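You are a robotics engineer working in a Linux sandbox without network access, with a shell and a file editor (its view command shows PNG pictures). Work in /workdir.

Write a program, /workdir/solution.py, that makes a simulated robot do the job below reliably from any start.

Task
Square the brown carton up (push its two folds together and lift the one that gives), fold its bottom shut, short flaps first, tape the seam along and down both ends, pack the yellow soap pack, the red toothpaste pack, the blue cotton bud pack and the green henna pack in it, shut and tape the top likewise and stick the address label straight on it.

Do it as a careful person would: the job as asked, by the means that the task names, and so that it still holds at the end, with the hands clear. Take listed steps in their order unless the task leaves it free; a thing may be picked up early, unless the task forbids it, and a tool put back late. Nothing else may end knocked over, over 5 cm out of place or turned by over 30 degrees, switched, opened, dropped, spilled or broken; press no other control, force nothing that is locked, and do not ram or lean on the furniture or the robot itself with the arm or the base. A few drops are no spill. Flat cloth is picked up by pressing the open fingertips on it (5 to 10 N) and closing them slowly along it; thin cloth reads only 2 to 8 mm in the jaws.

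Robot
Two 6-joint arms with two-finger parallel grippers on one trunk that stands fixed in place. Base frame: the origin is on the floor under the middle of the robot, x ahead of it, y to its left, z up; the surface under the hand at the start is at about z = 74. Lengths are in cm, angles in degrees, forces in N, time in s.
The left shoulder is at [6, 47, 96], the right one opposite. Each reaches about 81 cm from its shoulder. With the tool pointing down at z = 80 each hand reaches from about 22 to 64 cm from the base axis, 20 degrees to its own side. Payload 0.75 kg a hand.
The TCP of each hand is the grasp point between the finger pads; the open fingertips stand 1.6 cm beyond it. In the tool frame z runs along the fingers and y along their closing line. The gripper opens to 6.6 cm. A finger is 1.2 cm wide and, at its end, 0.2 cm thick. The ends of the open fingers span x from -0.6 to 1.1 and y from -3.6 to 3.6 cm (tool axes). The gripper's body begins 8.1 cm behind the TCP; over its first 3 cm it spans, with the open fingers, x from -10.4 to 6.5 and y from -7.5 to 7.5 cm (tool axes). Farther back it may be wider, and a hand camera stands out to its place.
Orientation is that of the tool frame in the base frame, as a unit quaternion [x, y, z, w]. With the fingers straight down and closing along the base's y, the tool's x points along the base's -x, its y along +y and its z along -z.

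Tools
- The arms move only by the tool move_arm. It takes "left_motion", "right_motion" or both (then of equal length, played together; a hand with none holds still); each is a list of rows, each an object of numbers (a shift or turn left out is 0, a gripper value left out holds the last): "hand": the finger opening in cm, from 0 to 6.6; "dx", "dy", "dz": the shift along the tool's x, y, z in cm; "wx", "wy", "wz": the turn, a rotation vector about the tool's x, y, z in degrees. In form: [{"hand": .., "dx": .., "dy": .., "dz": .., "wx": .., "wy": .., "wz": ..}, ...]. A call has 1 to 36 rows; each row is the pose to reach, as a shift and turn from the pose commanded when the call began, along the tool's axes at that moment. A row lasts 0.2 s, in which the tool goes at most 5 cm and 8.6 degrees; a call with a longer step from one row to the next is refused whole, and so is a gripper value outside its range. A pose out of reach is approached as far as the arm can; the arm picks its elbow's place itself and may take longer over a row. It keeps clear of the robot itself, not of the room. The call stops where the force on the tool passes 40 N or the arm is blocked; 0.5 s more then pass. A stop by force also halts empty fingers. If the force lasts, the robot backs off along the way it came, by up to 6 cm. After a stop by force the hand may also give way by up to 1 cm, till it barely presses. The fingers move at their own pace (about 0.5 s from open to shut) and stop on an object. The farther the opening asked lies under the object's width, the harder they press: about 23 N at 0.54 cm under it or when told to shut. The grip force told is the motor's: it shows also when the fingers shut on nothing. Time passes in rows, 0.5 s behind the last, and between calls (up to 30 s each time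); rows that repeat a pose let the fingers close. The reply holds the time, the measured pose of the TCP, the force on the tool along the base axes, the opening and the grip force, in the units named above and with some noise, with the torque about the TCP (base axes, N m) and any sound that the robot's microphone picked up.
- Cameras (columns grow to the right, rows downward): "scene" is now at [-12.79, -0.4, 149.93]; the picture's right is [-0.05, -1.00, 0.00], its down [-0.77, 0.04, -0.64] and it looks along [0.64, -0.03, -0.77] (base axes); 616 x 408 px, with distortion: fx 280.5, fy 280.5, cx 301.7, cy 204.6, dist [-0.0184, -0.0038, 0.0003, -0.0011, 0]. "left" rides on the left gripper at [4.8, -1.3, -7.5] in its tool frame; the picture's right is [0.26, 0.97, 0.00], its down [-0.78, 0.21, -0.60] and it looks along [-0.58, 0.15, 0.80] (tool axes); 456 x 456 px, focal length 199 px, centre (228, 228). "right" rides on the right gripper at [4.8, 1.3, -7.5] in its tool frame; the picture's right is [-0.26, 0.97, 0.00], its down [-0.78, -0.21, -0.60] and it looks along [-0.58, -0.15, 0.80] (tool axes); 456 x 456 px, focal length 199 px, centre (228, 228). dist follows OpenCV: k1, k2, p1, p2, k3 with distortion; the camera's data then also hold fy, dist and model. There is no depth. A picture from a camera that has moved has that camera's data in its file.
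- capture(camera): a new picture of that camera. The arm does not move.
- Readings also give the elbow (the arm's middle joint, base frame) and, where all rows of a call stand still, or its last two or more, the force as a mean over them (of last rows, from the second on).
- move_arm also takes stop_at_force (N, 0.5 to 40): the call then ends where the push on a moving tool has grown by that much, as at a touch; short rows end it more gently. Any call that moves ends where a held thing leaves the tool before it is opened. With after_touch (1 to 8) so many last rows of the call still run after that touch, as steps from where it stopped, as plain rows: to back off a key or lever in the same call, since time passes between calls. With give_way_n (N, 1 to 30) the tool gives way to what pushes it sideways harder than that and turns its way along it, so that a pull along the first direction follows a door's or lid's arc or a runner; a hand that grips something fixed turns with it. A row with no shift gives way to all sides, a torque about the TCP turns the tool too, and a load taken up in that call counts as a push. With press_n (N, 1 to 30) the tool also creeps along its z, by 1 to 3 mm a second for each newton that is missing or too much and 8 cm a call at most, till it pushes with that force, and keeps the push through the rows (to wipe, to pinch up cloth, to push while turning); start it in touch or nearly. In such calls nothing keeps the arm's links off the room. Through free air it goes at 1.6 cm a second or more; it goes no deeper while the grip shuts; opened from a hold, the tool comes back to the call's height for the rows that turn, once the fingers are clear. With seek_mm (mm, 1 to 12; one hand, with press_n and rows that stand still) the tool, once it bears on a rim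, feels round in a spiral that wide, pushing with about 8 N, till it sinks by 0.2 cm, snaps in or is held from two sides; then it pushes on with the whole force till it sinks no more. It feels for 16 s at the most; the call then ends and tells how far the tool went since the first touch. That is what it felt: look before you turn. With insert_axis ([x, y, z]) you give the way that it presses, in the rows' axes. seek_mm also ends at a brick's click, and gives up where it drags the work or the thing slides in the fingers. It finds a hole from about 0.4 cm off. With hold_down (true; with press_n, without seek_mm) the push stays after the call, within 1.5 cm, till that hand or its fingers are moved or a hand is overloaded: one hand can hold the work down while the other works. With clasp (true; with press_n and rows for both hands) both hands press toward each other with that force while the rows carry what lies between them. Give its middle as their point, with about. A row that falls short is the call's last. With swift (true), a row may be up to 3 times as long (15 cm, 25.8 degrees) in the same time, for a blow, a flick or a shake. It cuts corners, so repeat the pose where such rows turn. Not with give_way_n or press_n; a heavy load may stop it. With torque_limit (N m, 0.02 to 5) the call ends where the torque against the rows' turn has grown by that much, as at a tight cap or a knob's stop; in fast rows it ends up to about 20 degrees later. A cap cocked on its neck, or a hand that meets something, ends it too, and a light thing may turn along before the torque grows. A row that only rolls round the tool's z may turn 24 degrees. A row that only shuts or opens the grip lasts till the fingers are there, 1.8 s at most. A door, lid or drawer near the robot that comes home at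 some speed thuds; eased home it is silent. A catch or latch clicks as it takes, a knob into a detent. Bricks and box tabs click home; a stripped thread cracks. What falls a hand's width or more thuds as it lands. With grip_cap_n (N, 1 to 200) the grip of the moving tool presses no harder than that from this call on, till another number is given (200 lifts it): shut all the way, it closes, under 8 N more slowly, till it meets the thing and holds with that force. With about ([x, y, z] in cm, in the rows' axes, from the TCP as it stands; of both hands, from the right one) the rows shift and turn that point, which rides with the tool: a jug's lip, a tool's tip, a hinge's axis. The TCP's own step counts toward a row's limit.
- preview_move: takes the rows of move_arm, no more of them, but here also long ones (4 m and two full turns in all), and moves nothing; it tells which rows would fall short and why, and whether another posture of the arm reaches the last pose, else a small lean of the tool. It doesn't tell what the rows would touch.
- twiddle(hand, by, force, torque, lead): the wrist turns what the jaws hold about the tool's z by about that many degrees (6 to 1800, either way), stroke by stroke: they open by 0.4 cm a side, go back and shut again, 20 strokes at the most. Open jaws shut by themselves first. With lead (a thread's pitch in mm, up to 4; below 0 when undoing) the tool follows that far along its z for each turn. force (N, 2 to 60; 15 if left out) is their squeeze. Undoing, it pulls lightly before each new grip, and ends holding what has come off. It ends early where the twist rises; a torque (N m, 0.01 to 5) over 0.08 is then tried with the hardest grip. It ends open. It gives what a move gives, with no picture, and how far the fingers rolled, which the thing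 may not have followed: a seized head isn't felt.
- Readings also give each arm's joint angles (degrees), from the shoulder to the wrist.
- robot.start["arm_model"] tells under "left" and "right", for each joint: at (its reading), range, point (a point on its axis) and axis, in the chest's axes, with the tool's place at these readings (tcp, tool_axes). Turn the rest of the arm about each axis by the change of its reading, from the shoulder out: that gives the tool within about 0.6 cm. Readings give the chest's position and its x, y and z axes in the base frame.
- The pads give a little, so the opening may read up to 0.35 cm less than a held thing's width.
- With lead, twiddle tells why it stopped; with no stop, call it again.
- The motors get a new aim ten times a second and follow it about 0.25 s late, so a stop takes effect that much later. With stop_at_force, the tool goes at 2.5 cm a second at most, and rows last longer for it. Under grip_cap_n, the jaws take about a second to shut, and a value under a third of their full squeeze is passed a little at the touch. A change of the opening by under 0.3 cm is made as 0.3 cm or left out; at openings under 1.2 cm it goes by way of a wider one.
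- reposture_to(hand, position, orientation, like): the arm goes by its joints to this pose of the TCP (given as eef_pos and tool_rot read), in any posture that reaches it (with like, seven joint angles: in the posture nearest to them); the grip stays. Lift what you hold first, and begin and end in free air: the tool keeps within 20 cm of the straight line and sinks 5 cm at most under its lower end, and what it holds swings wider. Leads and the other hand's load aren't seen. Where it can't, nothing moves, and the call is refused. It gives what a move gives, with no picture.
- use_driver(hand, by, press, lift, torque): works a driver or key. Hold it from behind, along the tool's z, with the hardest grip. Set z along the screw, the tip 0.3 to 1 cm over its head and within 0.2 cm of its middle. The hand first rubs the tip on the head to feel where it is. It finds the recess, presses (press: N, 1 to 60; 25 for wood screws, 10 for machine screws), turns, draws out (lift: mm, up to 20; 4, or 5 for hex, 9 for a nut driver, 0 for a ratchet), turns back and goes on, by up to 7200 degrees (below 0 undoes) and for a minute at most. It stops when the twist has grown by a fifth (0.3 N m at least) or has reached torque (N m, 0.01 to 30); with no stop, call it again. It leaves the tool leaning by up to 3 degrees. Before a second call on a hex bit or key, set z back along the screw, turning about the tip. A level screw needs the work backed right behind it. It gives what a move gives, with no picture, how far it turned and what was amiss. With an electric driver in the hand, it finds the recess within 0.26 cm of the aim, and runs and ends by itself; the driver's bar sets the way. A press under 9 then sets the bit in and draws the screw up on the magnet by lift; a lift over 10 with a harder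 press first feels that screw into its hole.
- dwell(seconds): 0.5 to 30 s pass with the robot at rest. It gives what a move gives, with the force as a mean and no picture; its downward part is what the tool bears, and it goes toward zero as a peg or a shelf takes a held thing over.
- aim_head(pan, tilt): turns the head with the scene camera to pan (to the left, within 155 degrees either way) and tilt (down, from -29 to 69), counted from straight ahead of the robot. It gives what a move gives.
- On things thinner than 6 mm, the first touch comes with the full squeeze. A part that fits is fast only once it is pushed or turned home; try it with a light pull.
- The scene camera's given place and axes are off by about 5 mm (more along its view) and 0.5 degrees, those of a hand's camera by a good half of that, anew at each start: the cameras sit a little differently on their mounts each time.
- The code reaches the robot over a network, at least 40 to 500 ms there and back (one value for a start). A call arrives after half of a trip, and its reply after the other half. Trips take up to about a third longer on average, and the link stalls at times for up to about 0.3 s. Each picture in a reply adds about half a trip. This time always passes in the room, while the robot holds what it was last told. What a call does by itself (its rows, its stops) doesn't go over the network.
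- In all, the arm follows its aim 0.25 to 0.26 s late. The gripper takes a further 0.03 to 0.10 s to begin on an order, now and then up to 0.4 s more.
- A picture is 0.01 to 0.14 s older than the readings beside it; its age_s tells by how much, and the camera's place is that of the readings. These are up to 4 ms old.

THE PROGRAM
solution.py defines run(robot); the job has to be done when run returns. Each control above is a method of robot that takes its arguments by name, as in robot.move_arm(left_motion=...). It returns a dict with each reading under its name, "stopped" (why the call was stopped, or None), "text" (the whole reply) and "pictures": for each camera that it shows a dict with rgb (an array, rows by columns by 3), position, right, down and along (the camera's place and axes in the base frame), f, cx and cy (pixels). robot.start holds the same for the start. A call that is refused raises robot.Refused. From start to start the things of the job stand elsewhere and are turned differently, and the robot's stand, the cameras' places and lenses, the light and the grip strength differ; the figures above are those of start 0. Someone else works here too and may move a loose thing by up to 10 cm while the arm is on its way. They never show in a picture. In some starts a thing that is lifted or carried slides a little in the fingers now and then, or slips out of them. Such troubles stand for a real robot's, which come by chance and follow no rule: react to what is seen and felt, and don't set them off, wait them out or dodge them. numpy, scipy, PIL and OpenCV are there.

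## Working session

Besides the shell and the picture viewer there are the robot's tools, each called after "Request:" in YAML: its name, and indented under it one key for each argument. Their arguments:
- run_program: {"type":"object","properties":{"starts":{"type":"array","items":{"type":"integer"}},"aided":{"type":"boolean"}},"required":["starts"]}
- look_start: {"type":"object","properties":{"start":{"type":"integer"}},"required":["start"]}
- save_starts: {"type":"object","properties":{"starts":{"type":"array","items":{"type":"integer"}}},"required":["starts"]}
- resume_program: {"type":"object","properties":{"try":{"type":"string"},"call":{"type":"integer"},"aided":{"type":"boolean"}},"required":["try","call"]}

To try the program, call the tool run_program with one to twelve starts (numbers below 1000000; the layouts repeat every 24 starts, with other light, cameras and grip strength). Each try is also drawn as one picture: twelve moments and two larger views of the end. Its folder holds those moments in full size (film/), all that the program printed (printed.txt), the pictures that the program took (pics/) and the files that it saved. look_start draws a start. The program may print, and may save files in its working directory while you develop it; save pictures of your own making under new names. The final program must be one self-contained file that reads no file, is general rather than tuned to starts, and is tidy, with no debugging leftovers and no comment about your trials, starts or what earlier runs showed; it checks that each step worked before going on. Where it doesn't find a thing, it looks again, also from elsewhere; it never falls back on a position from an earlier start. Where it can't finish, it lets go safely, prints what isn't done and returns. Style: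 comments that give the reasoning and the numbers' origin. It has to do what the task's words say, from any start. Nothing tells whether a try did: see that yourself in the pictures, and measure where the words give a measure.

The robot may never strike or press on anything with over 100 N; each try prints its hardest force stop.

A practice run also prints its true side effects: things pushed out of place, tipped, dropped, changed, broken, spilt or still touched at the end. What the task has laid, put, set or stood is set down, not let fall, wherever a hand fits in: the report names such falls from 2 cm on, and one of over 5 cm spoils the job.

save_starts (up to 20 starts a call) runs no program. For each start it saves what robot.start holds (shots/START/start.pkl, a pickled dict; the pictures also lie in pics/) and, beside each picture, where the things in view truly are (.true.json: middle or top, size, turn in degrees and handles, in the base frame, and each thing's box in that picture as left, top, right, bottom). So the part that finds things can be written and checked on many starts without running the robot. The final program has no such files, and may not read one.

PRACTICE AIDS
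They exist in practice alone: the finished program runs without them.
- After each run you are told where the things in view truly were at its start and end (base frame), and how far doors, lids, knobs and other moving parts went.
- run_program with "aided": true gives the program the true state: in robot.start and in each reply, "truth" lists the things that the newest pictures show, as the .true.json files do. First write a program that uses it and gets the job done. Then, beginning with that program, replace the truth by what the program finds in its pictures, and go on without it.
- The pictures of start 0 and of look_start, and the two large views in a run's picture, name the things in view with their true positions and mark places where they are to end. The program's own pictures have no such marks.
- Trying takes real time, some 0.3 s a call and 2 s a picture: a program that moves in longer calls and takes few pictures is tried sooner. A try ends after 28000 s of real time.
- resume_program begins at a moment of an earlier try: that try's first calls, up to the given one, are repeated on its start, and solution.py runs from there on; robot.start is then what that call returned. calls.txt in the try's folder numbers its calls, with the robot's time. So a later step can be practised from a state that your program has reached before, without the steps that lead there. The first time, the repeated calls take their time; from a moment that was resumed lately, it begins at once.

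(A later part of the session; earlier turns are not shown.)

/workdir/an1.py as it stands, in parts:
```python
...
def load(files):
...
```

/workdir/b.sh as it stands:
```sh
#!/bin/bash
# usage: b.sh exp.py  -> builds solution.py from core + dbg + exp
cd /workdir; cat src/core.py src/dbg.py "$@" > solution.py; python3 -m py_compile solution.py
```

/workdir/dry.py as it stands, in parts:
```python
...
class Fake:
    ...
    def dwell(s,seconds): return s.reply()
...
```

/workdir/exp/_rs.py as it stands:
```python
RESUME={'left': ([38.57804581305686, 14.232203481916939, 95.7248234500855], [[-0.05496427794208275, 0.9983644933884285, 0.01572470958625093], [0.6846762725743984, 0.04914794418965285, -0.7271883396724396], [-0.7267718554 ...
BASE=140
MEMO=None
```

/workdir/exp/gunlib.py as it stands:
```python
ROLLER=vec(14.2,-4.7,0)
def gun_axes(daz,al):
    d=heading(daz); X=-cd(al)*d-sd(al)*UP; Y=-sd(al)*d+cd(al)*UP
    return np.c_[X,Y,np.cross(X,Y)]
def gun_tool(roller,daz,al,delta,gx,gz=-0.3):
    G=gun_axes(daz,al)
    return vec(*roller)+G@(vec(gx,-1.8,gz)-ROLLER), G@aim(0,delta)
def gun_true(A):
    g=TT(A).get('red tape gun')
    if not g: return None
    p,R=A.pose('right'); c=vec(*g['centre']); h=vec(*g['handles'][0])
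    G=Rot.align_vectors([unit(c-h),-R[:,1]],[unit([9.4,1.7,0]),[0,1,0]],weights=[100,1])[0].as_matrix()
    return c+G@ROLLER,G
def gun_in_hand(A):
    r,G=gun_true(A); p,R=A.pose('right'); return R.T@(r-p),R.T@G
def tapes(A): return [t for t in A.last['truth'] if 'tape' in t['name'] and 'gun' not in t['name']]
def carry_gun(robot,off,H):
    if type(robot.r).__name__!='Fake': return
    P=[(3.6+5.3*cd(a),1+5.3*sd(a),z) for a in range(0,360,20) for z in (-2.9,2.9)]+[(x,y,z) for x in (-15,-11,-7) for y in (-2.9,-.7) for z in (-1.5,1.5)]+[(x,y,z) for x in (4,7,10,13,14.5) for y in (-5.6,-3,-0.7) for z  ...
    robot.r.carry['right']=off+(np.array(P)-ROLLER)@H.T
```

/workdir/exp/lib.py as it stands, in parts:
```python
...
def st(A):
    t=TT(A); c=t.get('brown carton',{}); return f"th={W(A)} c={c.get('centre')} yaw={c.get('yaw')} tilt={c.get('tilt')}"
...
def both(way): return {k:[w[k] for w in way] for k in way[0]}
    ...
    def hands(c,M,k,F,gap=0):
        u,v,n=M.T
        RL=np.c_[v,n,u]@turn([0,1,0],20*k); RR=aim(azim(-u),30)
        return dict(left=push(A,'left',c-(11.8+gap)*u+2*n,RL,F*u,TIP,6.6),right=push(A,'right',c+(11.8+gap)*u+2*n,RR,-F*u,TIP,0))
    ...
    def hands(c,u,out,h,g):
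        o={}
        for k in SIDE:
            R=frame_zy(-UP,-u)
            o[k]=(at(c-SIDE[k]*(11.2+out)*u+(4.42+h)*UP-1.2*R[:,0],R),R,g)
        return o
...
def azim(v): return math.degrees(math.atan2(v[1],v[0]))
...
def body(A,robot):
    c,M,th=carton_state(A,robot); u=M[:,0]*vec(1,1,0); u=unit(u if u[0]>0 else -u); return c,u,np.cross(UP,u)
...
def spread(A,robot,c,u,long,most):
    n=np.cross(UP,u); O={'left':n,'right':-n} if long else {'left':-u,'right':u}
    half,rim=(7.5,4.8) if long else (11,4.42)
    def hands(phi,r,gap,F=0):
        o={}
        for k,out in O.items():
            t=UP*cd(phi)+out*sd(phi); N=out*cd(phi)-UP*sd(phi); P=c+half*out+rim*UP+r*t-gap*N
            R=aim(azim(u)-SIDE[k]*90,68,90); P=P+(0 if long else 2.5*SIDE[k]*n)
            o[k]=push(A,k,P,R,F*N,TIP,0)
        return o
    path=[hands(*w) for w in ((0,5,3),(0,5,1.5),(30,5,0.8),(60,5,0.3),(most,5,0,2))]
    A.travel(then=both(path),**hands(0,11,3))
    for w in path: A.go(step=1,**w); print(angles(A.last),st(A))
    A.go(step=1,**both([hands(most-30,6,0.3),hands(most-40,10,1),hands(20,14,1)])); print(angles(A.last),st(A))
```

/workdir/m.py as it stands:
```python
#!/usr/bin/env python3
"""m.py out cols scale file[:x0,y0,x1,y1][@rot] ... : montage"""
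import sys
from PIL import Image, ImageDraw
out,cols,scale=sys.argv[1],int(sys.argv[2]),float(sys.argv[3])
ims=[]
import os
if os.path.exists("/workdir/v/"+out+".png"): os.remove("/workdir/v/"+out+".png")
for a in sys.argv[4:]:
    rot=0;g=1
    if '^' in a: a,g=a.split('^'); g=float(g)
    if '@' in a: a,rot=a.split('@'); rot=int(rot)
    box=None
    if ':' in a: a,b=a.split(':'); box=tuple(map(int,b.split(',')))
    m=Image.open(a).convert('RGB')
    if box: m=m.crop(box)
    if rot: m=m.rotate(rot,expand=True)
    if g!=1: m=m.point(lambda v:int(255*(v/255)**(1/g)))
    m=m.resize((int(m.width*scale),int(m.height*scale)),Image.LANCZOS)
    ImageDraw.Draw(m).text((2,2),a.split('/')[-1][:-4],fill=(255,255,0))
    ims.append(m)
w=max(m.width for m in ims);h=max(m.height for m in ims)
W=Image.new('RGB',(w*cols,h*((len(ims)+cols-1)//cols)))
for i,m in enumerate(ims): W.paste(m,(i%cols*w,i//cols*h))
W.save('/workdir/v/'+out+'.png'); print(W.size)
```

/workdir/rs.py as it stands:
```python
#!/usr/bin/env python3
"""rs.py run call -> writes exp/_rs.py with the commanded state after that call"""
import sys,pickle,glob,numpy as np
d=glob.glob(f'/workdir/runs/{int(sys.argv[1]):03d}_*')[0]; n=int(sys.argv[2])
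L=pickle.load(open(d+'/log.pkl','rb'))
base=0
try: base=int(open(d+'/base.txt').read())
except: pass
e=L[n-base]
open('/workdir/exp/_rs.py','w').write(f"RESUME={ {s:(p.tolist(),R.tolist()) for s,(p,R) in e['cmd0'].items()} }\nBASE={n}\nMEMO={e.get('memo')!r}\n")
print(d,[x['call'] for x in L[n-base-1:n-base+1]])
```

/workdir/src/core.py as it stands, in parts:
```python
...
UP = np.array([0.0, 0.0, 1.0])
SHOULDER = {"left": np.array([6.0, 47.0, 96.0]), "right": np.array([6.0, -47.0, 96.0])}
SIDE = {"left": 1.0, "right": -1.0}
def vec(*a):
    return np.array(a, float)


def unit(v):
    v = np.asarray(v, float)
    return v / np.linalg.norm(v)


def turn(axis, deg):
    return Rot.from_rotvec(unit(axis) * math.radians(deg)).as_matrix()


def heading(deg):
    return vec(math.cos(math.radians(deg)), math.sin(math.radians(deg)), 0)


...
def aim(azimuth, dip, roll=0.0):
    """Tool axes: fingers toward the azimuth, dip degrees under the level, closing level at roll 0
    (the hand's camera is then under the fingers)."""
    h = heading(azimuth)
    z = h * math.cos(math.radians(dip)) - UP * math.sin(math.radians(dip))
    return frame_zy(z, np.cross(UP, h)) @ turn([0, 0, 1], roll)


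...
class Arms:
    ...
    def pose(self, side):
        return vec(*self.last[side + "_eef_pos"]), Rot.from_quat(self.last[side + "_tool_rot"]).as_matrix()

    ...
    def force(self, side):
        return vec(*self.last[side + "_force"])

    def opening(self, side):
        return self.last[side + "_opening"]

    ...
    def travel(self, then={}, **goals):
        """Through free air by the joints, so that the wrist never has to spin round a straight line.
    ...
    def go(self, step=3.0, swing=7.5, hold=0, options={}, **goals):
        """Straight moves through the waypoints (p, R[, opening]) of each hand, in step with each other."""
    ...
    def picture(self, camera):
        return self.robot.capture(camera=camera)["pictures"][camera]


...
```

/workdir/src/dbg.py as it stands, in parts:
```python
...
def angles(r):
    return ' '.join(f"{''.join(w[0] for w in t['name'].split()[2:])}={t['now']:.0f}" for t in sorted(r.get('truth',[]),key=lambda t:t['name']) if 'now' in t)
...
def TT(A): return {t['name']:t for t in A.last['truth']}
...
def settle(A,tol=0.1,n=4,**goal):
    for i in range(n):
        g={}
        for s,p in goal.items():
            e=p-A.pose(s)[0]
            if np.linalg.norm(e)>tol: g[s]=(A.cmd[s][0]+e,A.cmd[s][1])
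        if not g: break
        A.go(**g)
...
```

```bash
cd /workdir
python3 - <<'EOF'
s=open('exp/lib.py').read()
s=s.replace("; P=P+(0 if long else 2.5*SIDE[k]*n)","")
s=s.replace("path=[hands(*w) for w in ((0,5,3),(0,5,1.5),(30,5,0.8),(60,5,0.3),(most,5,0,2))]","path=[hands(*w) for w in ((0,5,2.8),(0,5,1.5),(30,5,0.5),(55,5,0),(most,5,0,2))]")
s=s.replace("both([hands(most-30,6,0.3),hands(most-40,10,1),hands(20,14,1)])","both([hands(most-30,6,1),hands(most-50,8,2),hands(15,13,1)])")
s+='''
def pack(A,robot,name,c,u,du,floor,lean=0):
    A.picture('scene'); A.last=robot.dwell(seconds=0.5); t=TT(A).get(name) or PK[name]
    P=vec(*t['centre']); L,Wd,Hh=t['size']; R=aim(t['yaw'],90); G=P+(Hh/2-0.5)*UP
    n=np.cross(UP,u); RC=turn(n,lean)@aim(azim(n),90); Q=c+du*u+(-4.42+floor+Hh-0.5)*UP
    A.travel(left=(G+8*UP,R,6.6),then=dict(left=[(G,R),(Q,RC)])); A.go(left=(G+3*UP,R)); settle(A,0.2,2,left=G+3*UP)
    A.go(step=1,left=(A.cmd['left'][0]-3*UP,R)); A.go(hold=3,left=(None,None,0)); print(name[:6],A.pose('left')[0]-G,A.opening('left'))
    RH=turn(np.cross(UP,unit((Q-SHOULDER['left'])*vec(1,1,0))),-8)@RC
    A.go(left=[(vec(G[0],G[1],94),R),(vec(Q[0],Q[1],94),RH)])
    A.go(step=1.5,left=(vec(Q[0],Q[1],88),RC)); e=(Q-A.pose('left')[0])*vec(1,1,0)
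    s=A.go(step=1,left=(Q+e,RC)); A.picture('left'); A.last=robot.dwell(seconds=0.5); z0=TT(A).get(name,{}).get('centre')
    print(' ',s,A.pose('left')[0]-Q,A.force('left'),st(A))
    A.go(hold=2,left=(None,None,Wd+0.9)); t=TT(A).get(name,{}); print(' ',z0,t.get('centre'),t.get('tilt'),angles(A.last))
    A.go(step=1.5,left=[(vec(*(Q+e)[:2],88),RC),(vec(Q[0],Q[1],94),RH)])
    A.go(left=(vec(36,22,96),None))
PK={'yellow soap pack':dict(centre=[35.4,22.1,76.4],size=[8.5,5.2,3.2],yaw=0),'red toothpaste pack':dict(centre=[37.6,30.8,76.4],size=[13.5,3.8,3.2],yaw=0),'blue cotton bud pack':dict(centre=[52.8,30.8,76.6],size=[8,5,3.6],yaw=0),'green henna pack':dict(centre=[50.3,21.8,76.5],size=[10,5,3.4],yaw=0)}
'''
open('exp/lib.py','w').write(s)
EOF
cat > exp/e29.py <<'EOF'
def exp(A,robot):
    fake=type(robot.r).__name__=='Fake'
    def B(): return (vec(35.3,1,79),heading(-19),heading(71)) if fake else body(A,robot)
    c,u,n=B()
    spread(A,robot,c,u,False,75)
    A.go(left=(A.cmd['left'][0]+vec(4,14,0),None),right=(A.cmd['right'][0]+vec(-6,-25,0),None))
    for name,du,floor in zip(PK,(0.6,-5.2,0.6,-5.2),(0,0.5,3.2,3.7)):
        c,u,n=B(); pack(A,robot,name,c,u,du,floor,8 if du<0 and floor<2 else 0)
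    A.picture('scene'); A.last=robot.dwell(seconds=0.5); print([(t['centre'],t['tilt']) for t in A.last['truth'] if 'pack' in t['name']]); A.last=robot.dwell(seconds=0.5)
EOF
cat runs/047_start2/calls.txt | tail -22 | tr '\n' ';'; python3 - <<'EOF'
import pickle
L=pickle.load(open('/workdir/runs/047_start2/log.pkl','rb'))
for e in L[18:28]: print(e['n']+140,e['call'],e.get('left_eef_pos'))
EOF
```

```text
155 295.2 s move_arm;156 297.1 s reposture_to;157 300.3 s move_arm;158 301.9 s move_arm;159 303.5 s reposture_to;160 305.4 s move_arm;161 307.3 s move_arm;162 308.4 s move_arm;163 309.9 s move_arm;164 311.4 s move_arm;165 313.0 s move_arm;166 317.3 s move_arm;167 318.9 s move_arm;168 321.0 s move_arm;169 322.1 s move_arm;170 323.6 s move_arm;171 325.1 s move_arm;172 326.9 s move_arm;173 331.2 s move_arm;174 331.4 s capture;175 332.7 s dwell;176 333.9 s dwell;159 reposture_to [36.6, 4.7, 95.49]
160 move_arm [36.61, 4.69, 95.51]
161 move_arm [36.83, 4.4, 90.1]
162 move_arm [36.9, 5.27, 89.52]
163 move_arm [37.15, 8.16, 88.72]
164 move_arm [37.54, 9.34, 87.78]
165 move_arm [38.12, 10.5, 84.79]
166 move_arm [38.88, 11.17, 96.82]
167 move_arm [28.76, 5.0, 94.43]
168 move_arm [28.73, 5.16, 89.68]
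```

```bash
cd /workdir; python3 rs.py 47 166; ./b.sh exp/_rs.py exp/lib.py exp/gunlib.py exp/e29.py; python3 dry.py 47 166 2>&1| grep  '^   \[\|Error\|Reach' | cut -c1-120
```

```text
/workdir/runs/047_start2 ['move_arm', 'move_arm']
   [1] n=5 l sp11 m15(j4) pit61 jmp4  | r sp6 m37(j2) pit56 jmp9  HANDS 3.6
   [2] n=7 l sp14 m15(j4) pit52 jmp1  | r sp7 m34(j2) pit54 jmp1  HANDS 3.6
   [12] n=3 l sp22 m43(j2) pit41 jmp2 packs=0.1
   [13] n=4 l sp22 m43(j2) pit41 jmp0 packs=0.1
   [22] n=3 l sp25 m47(j2) pit38 jmp2 packs=0.1
   [23] n=4 l sp25 m47(j2) pit38 jmp0 packs=0.1
   [32] n=3 l sp11 m28(j2) pit57 jmp1 packs=0.5
   [33] n=4 l sp11 m28(j2) pit57 jmp0 packs=0.5
   [42] n=3 l sp9 m25(j2) pit59 jmp1 packs=0.3
   [43] n=4 l sp10 m25(j2) pit59 jmp0 packs=0.3
```

Request:
resume_program:
  try: "runs/047_start2"
  call: 166
  aided: true

```text
start 2: the program ran to its end; ended at 445 s after 78 calls; force stops 0; side effects: none; picture: runs/048_start2/film.png
truly, at the start (base frame, cm): brown carton middle [42.7, 1.5, 74.2], turned -90.0 degrees; yellow soap pack middle [35.3, 21.8, 76.4], turned 0.0 degrees; brown carton inside top [38.5, 1.5, 81.8], turned -90.0 degrees; red toothpaste pack middle [37.6, 30.8, 76.4], turned 0.0 degrees; blue cotton bud pack middle [52.8, 30.8, 76.6], turned 0.0 degrees; green henna pack middle [50.3, 21.8, 76.5], turned 0.0 degrees; address label middle [47.3, -48.0, 82.3], turned -90.0 degrees; beige parts board middle [43.8, 25.8, 74.4], turned -90.0 degrees; brown carton back bottom flap middle [34.1, -13.5, 75.1], turned to 0.0 degrees (shut 90.0, open 0.0); brown carton back wall middle [42.7, -13.5, 75.1], turned to 178.0 degrees (shut 90.0, open 0.0); brown carton front bottom flap middle [34.1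, 1.5, 74.2], turned to 0.0 degrees (shut 90.0, open 0.0); brown carton left bottom flap middle [34.5, 5.0, 74.8], turned to 0.0 degrees (shut 90.0, open 0.0); brown carton left wall middle [42.7, 5.0, 74.8], turned to 2.0 degrees (shut 90.0, open 0.0); brown carton back top flap middle [51.4, -13.5, 75.1], turned to 0.0 degrees (shut 90.0, open 0.0); brown carton front top flap middle [51.4, 1.5, 74.2], turned to 0.0 degrees (shut 90.0, open 0.0); brown carton left top flap middle [51.0, 5.0, 74.8], turned to 0.0 degrees (shut 90.0, open 0.0)
truly, at the end (base frame, cm): brown carton middle [35.4, -8.5, 79.0], turned 165.0 degrees; yellow soap pack middle [37.5, 0.7, 76.0], turned 69.0 degrees; red toothpaste pack middle [30.7, 0.8, 76.3], turned 77.0 degrees; blue cotton bud pack middle [38.3, -1.8, 79.4], turned 76.0 degrees; green henna pack middle [32.0, 0.0, 79.6], turned 76.0 degrees; address label middle [47.3, -48.0, 82.3], turned -90.0 degrees; brown carton back top flap middle [39.4, 9.6, 86.0], turned to -55.2 degrees (shut 90.0, open 0.0); red tape gun middle [43.2, -34.2, 77.7], turned 4.0 degrees; brown carton front top flap middle [34.7, -11.3, 86.3], turned to -48.5 degrees (shut 90.0, open 0.0); beige parts board middle [43.8, 25.8, 74.4], turned -90.0 degrees; brown carton back wall middle [38.6, 6.5, 79.0], turned to 92.6 degrees (shut 90.0, open 0.0); brown carton right top flap middle [23.9, 2.3, 86.5], turned to -37.1 degrees (shut 90.0, open 0.0); black parts board middle [43.8, -41.0, 74.4], turned -90.0 degrees; brown carton right wall middle [26.2, 1.8, 79.0], turned to 87.4 degrees (shut 90.0, open 0.0); brown carton left top flap middle [49.7, -4.2, 86.7], turned to -29.9 degrees (shut 90.0, open 0.0); label feeder middle [49.9, -48.0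, 78.5], turned -90.0 degrees
truly, parts that move: brown carton back bottom flap turns from 90 (shut) to 0 (open) degrees: 0 at the start, 0 to 90.5 on the way, 90 at the end; brown carton back wall turns from 90 (shut) to 0 (open) degrees: 178 at the start, 92.5 to 178 on the way, 92.6 at the end; brown carton front bottom flap turns from 90 (shut) to 0 (open) degrees: 0 at the start, 0 to 90.5 on the way, 90.2 at the end; brown carton left bottom flap turns from 90 (shut) to 0 (open) degrees: 0 at the start, 0 to 104 on the way, 98.3 at the end; brown carton left wall turns from 90 (shut) to 0 (open) degrees: 2 at the start, 2 to 87.5 on the way, 87.4 at the end; brown carton back top flap turns from 90 (shut) to 0 (open) degrees: 0 at the start, -108.1 to 1.1 on the way, -55.2 at the end; brown carton front top flap turns from 90 (shut) to 0 (open) degrees: 0 at the start, -96.9 to 1.4 on the way, -48.5 at the end; brown carton left top flap turns from 90 (shut) to 0 (open) degrees: 0 at the start, -62.6 to 0 on the way, -29.9 at the end
carton [35.5  1.3 79. ] u [-0.94, 0.33, -0.0] v [-0.0, -0.0, 1.0] 87.5 res 0.1 bbf=90 btf=-55 bw=92 ftf=-49 lbf=100 ltf=0 lw=88 rtf=1 rw=88
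btf=-55 bw=92 ftf=-49 lbf=100 ltf=0 lw=88 rbf=93 rtf=1 rw=88 th=87.5 c=[33.3, -6.1, 79.0] yaw=161.0 tilt=90
btf=-55 bw=92 ftf=-49 lbf=100 ltf=-1 lw=88 rbf=93 rtf=-2 rw=88 th=87.5 c=[33.2, -6.0, 79.0] yaw=161.0 tilt=90
btf=-55 bw=92 ftf=-49 lbf=100 ltf=-20 lw=88 rbf=93 rtf=-20 rw=88 th=87.5 c=[32.9, -5.4, 79.0] yaw=162.0 tilt=90
btf=-55 bw=92 ftf=-49 lbf=100 ltf=-31 lw=88 rbf=93 rtf=-36 rw=88 th=87.5 c=[32.8, -5.3, 79.0] yaw=162.0 tilt=90
btf=-55 bw=92 ftf=-49 lbf=100 ltf=-63 lw=88 rbf=93 rtf=-74 rw=88 th=87.5 c=[32.8, -5.3, 79.0] yaw=162.0 tilt=90
btf=-55 bw=92 ftf=-49 lbf=100 ltf=-30 lw=88 rbf=93 rtf=-37 rw=88 th=87.5 c=[33.4, -6.0, 79.0] yaw=160.0 tilt=90
carton [35.6  1.4 79. ] u [-0.94, 0.34, 0.0] v [0.0, -0.0, 1.0] 87.5 res 0.1 btf=-55 bw=92 ftf=-49 rbf=93 rtf=-37 rw=88
yellow [ 0.1  0.  -0.1] 5.22
  None [ 0.1 -0.2 -0.1] [-0.6  0.4  8.5] th=87.5 c=[34.1, -8.0, 79.0] yaw=165.0 tilt=90
  [36.4, 1.0, 76.0] [36.6, 0.9, 76.0] 0 bbf=90 btf=-57 bw=92 fbf=90 ftf=-48 lbf=98 lw=88 rbf=92 rw=88
carton [35.9 -0.6 79. ] u [-0.97, 0.25, -0.0] v [-0.0, 0.0, 1.0] 87.5 res 0.1 btf=-55 bw=92 ftf=-48 ltf=-30 rtf=-37 rw=88
red to [-0.1 -0.  -0.2] 3.75
  None [-0.  -0.3 -0. ] [-1.1  1.4  8. ] th=87.5 c=[35.2, -8.3, 79.0] yaw=166.0 tilt=90
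  [30.9, 0.6, 76.6] [31.0, 0.5, 76.3] 0 bbf=90 btf=-55 bw=92 fbf=90 ftf=-48 lbf=98 rbf=90 rtf=-39 rw=88
carton [37.  -0.9 79. ] u [-0.97, 0.25, -0.0] v [0.0, 0.0, 1.0] 87.5 res 0.1 btf=-55 bw=92 ftf=-48 ltf=-30 rtf=-37 rw=88
blue c [ 0.4 -0.1  0.3] 4.89
  None [ 0.1 -0.3  0.2] [ 1.7 -2.5 12.3] th=87.4 c=[35.3, -8.4, 79.0] yaw=165.0 tilt=90
  [37.7, -1.6, 79.4] [37.7, -1.6, 79.4] 0 bbf=90 btf=-55 bw=93 fbf=90 ftf=-48 lbf=98 lw=87 rbf=90 rw=87
carton [37.  -0.9 79. ] u [-0.97, 0.25, 0.0] v [0.0, 0.0, 1.0] 87.4 res 0.1 btf=-55 bw=93 ftf=-48 ltf=-30 rtf=-37 rw=87
green  [ 0.3 -0.1  0.3] 4.95
  None [ 0.1 -0.3  0.2] [ 0.9 -1.8 10.5] th=87.4 c=[35.4, -8.5, 79.0] yaw=165.0 tilt=90
  [32.1, -0.1, 79.7] [32.1, -0.1, 79.6] 0 bbf=90 btf=-55 bw=93 fbf=90 ftf=-48 lbf=98 rbf=90 rtf=-37 rw=87
[([37.5, 0.7, 76.0], 0), ([30.7, 0.8, 76.3], 0), ([38.3, -1.8, 79.4], 0), ([32.0, 0.0, 79.6], 0)]
```

```bash
cd /workdir; cut -c1-200 runs/048_start2/printed.txt | head -20; python3 m.py t 3 0.9 $(ls runs/048_start2/pics/*left.png | tail -4) $(ls runs/048_start2/pics/*scene.png | tail -1):150,80,456,386
```

```text
carton [35.5  1.3 79. ] u [-0.94, 0.33, -0.0] v [-0.0, -0.0, 1.0] 87.5 res 0.1 bbf=90 btf=-55 bw=92 ftf=-49 lbf=100 ltf=0 lw=88 rtf=1 rw=88
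btf=-55 bw=92 ftf=-49 lbf=100 ltf=0 lw=88 rbf=93 rtf=1 rw=88 th=87.5 c=[33.3, -6.1, 79.0] yaw=161.0 tilt=90
btf=-55 bw=92 ftf=-49 lbf=100 ltf=-1 lw=88 rbf=93 rtf=-2 rw=88 th=87.5 c=[33.2, -6.0, 79.0] yaw=161.0 tilt=90
btf=-55 bw=92 ftf=-49 lbf=100 ltf=-20 lw=88 rbf=93 rtf=-20 rw=88 th=87.5 c=[32.9, -5.4, 79.0] yaw=162.0 tilt=90
btf=-55 bw=92 ftf=-49 lbf=100 ltf=-31 lw=88 rbf=93 rtf=-36 rw=88 th=87.5 c=[32.8, -5.3, 79.0] yaw=162.0 tilt=90
btf=-55 bw=92 ftf=-49 lbf=100 ltf=-63 lw=88 rbf=93 rtf=-74 rw=88 th=87.5 c=[32.8, -5.3, 79.0] yaw=162.0 tilt=90
btf=-55 bw=92 ftf=-49 lbf=100 ltf=-30 lw=88 rbf=93 rtf=-37 rw=88 th=87.5 c=[33.4, -6.0, 79.0] yaw=160.0 tilt=90
carton [35.6  1.4 79. ] u [-0.94, 0.34, 0.0] v [0.0, -0.0, 1.0] 87.5 res 0.1 btf=-55 bw=92 ftf=-49 rbf=93 rtf=-37 rw=88
yellow [ 0.1  0.  -0.1] 5.22
  None [ 0.1 -0.2 -0.1] [-0.6  0.4  8.5] th=87.5 c=[34.1, -8.0, 79.0] yaw=165.0 tilt=90
  [36.4, 1.0, 76.0] [36.6, 0.9, 76.0] 0 bbf=90 btf=-57 bw=92 fbf=90 ftf=-48 lbf=98 lw=88 rbf=92 rw=88
carton [35.9 -0.6 79. ] u [-0.97, 0.25, -0.0] v [-0.0, 0.0, 1.0] 87.5 res 0.1 btf=-55 bw=92 ftf=-48 ltf=-30 rtf=-37 rw=88
red to [-0.1 -0.  -0.2] 3.75
  None [-0.  -0.3 -0. ] [-1.1  1.4  8. ] th=87.5 c=[35.2, -8.3, 79.0] yaw=166.0 tilt=90
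  [30.9, 0.6, 76.6] [31.0, 0.5, 76.3] 0 bbf=90 btf=-55 bw=92 fbf=90 ftf=-48 lbf=98 rbf=90 rtf=-39 rw=88
carton [37.  -0.9 79. ] u [-0.97, 0.25, -0.0] v [0.0, 0.0, 1.0] 87.5 res 0.1 btf=-55 bw=92 ftf=-48 ltf=-30 rtf=-37 rw=88
blue c [ 0.4 -0.1  0.3] 4.89
  None [ 0.1 -0.3  0.2] [ 1.7 -2.5 12.3] th=87.4 c=[35.3, -8.4, 79.0] yaw=165.0 tilt=90
  [37.7, -1.6, 79.4] [37.7, -1.6, 79.4] 0 bbf=90 btf=-55 bw=93 fbf=90 ftf=-48 lbf=98 lw=87 rbf=90 rw=87
carton [37.  -0.9 79. ] u [-0.97, 0.25, 0.0] v [0.0, 0.0, 1.0] 87.4 res 0.1 btf=-55 bw=93 ftf=-48 ltf=-30 rtf=-37 rw=87
(1230, 820)
```

View /workdir/v/t.png

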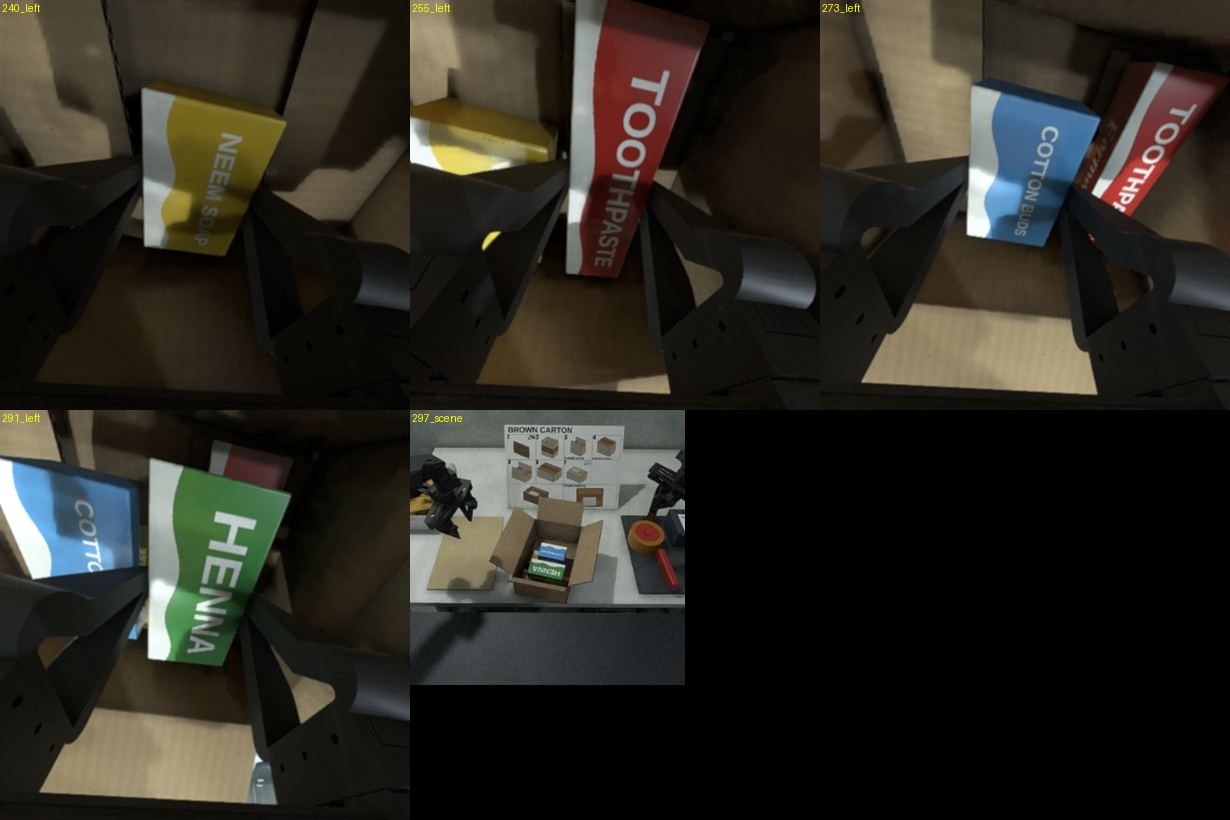

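```bash
cd /workdir; ls; wc -l src/* exp/*; tail -8 runs/048_start2/calls.txt
```

```text
__pycache__
an1.py
an2.py
an3.py
an4.py
an5.py
b.sh
dry.py
exp
m.py
pics
rc.py
rs.py
runs
shots
solution.py
src
start0
t1.py
t2.py
v
  232 src/core.py
   71 src/dbg.py
    3 exp/_rs.py
   23 exp/e1.py
    8 exp/e10.py
   12 exp/e11.py
   33 exp/e12.py
   21 exp/e12b.py
    4 exp/e13.py
   18 exp/e14.py
   15 exp/e15.py
   10 exp/e16.py
    8 exp/e17.py
   17 exp/e18.py
   19 exp/e19.py
   23 exp/e2.py
   15 exp/e20.py
   30 exp/e21.py
   41 exp/e22.py
   23 exp/e23.py
   17 exp/e24.py
   18 exp/e25.py
   15 exp/e26.py
   20 exp/e27.py
   11 exp/e28.py
    9 exp/e29.py
   26 exp/e3.py
   19 exp/e4.py
   24 exp/e5.py
   12 exp/e6.py
   40 exp/e7.py
   11 exp/e8.py
   17 exp/e9.py
   20 exp/gunlib.py
  203 exp/lib.py
 1088 total
237 434.6 s capture
238 436.0 s dwell
239 437.5 s move_arm
240 440.2 s move_arm
241 442.5 s move_arm
242 442.7 s capture
243 444.0 s dwell
244 445.2 s dwell
```

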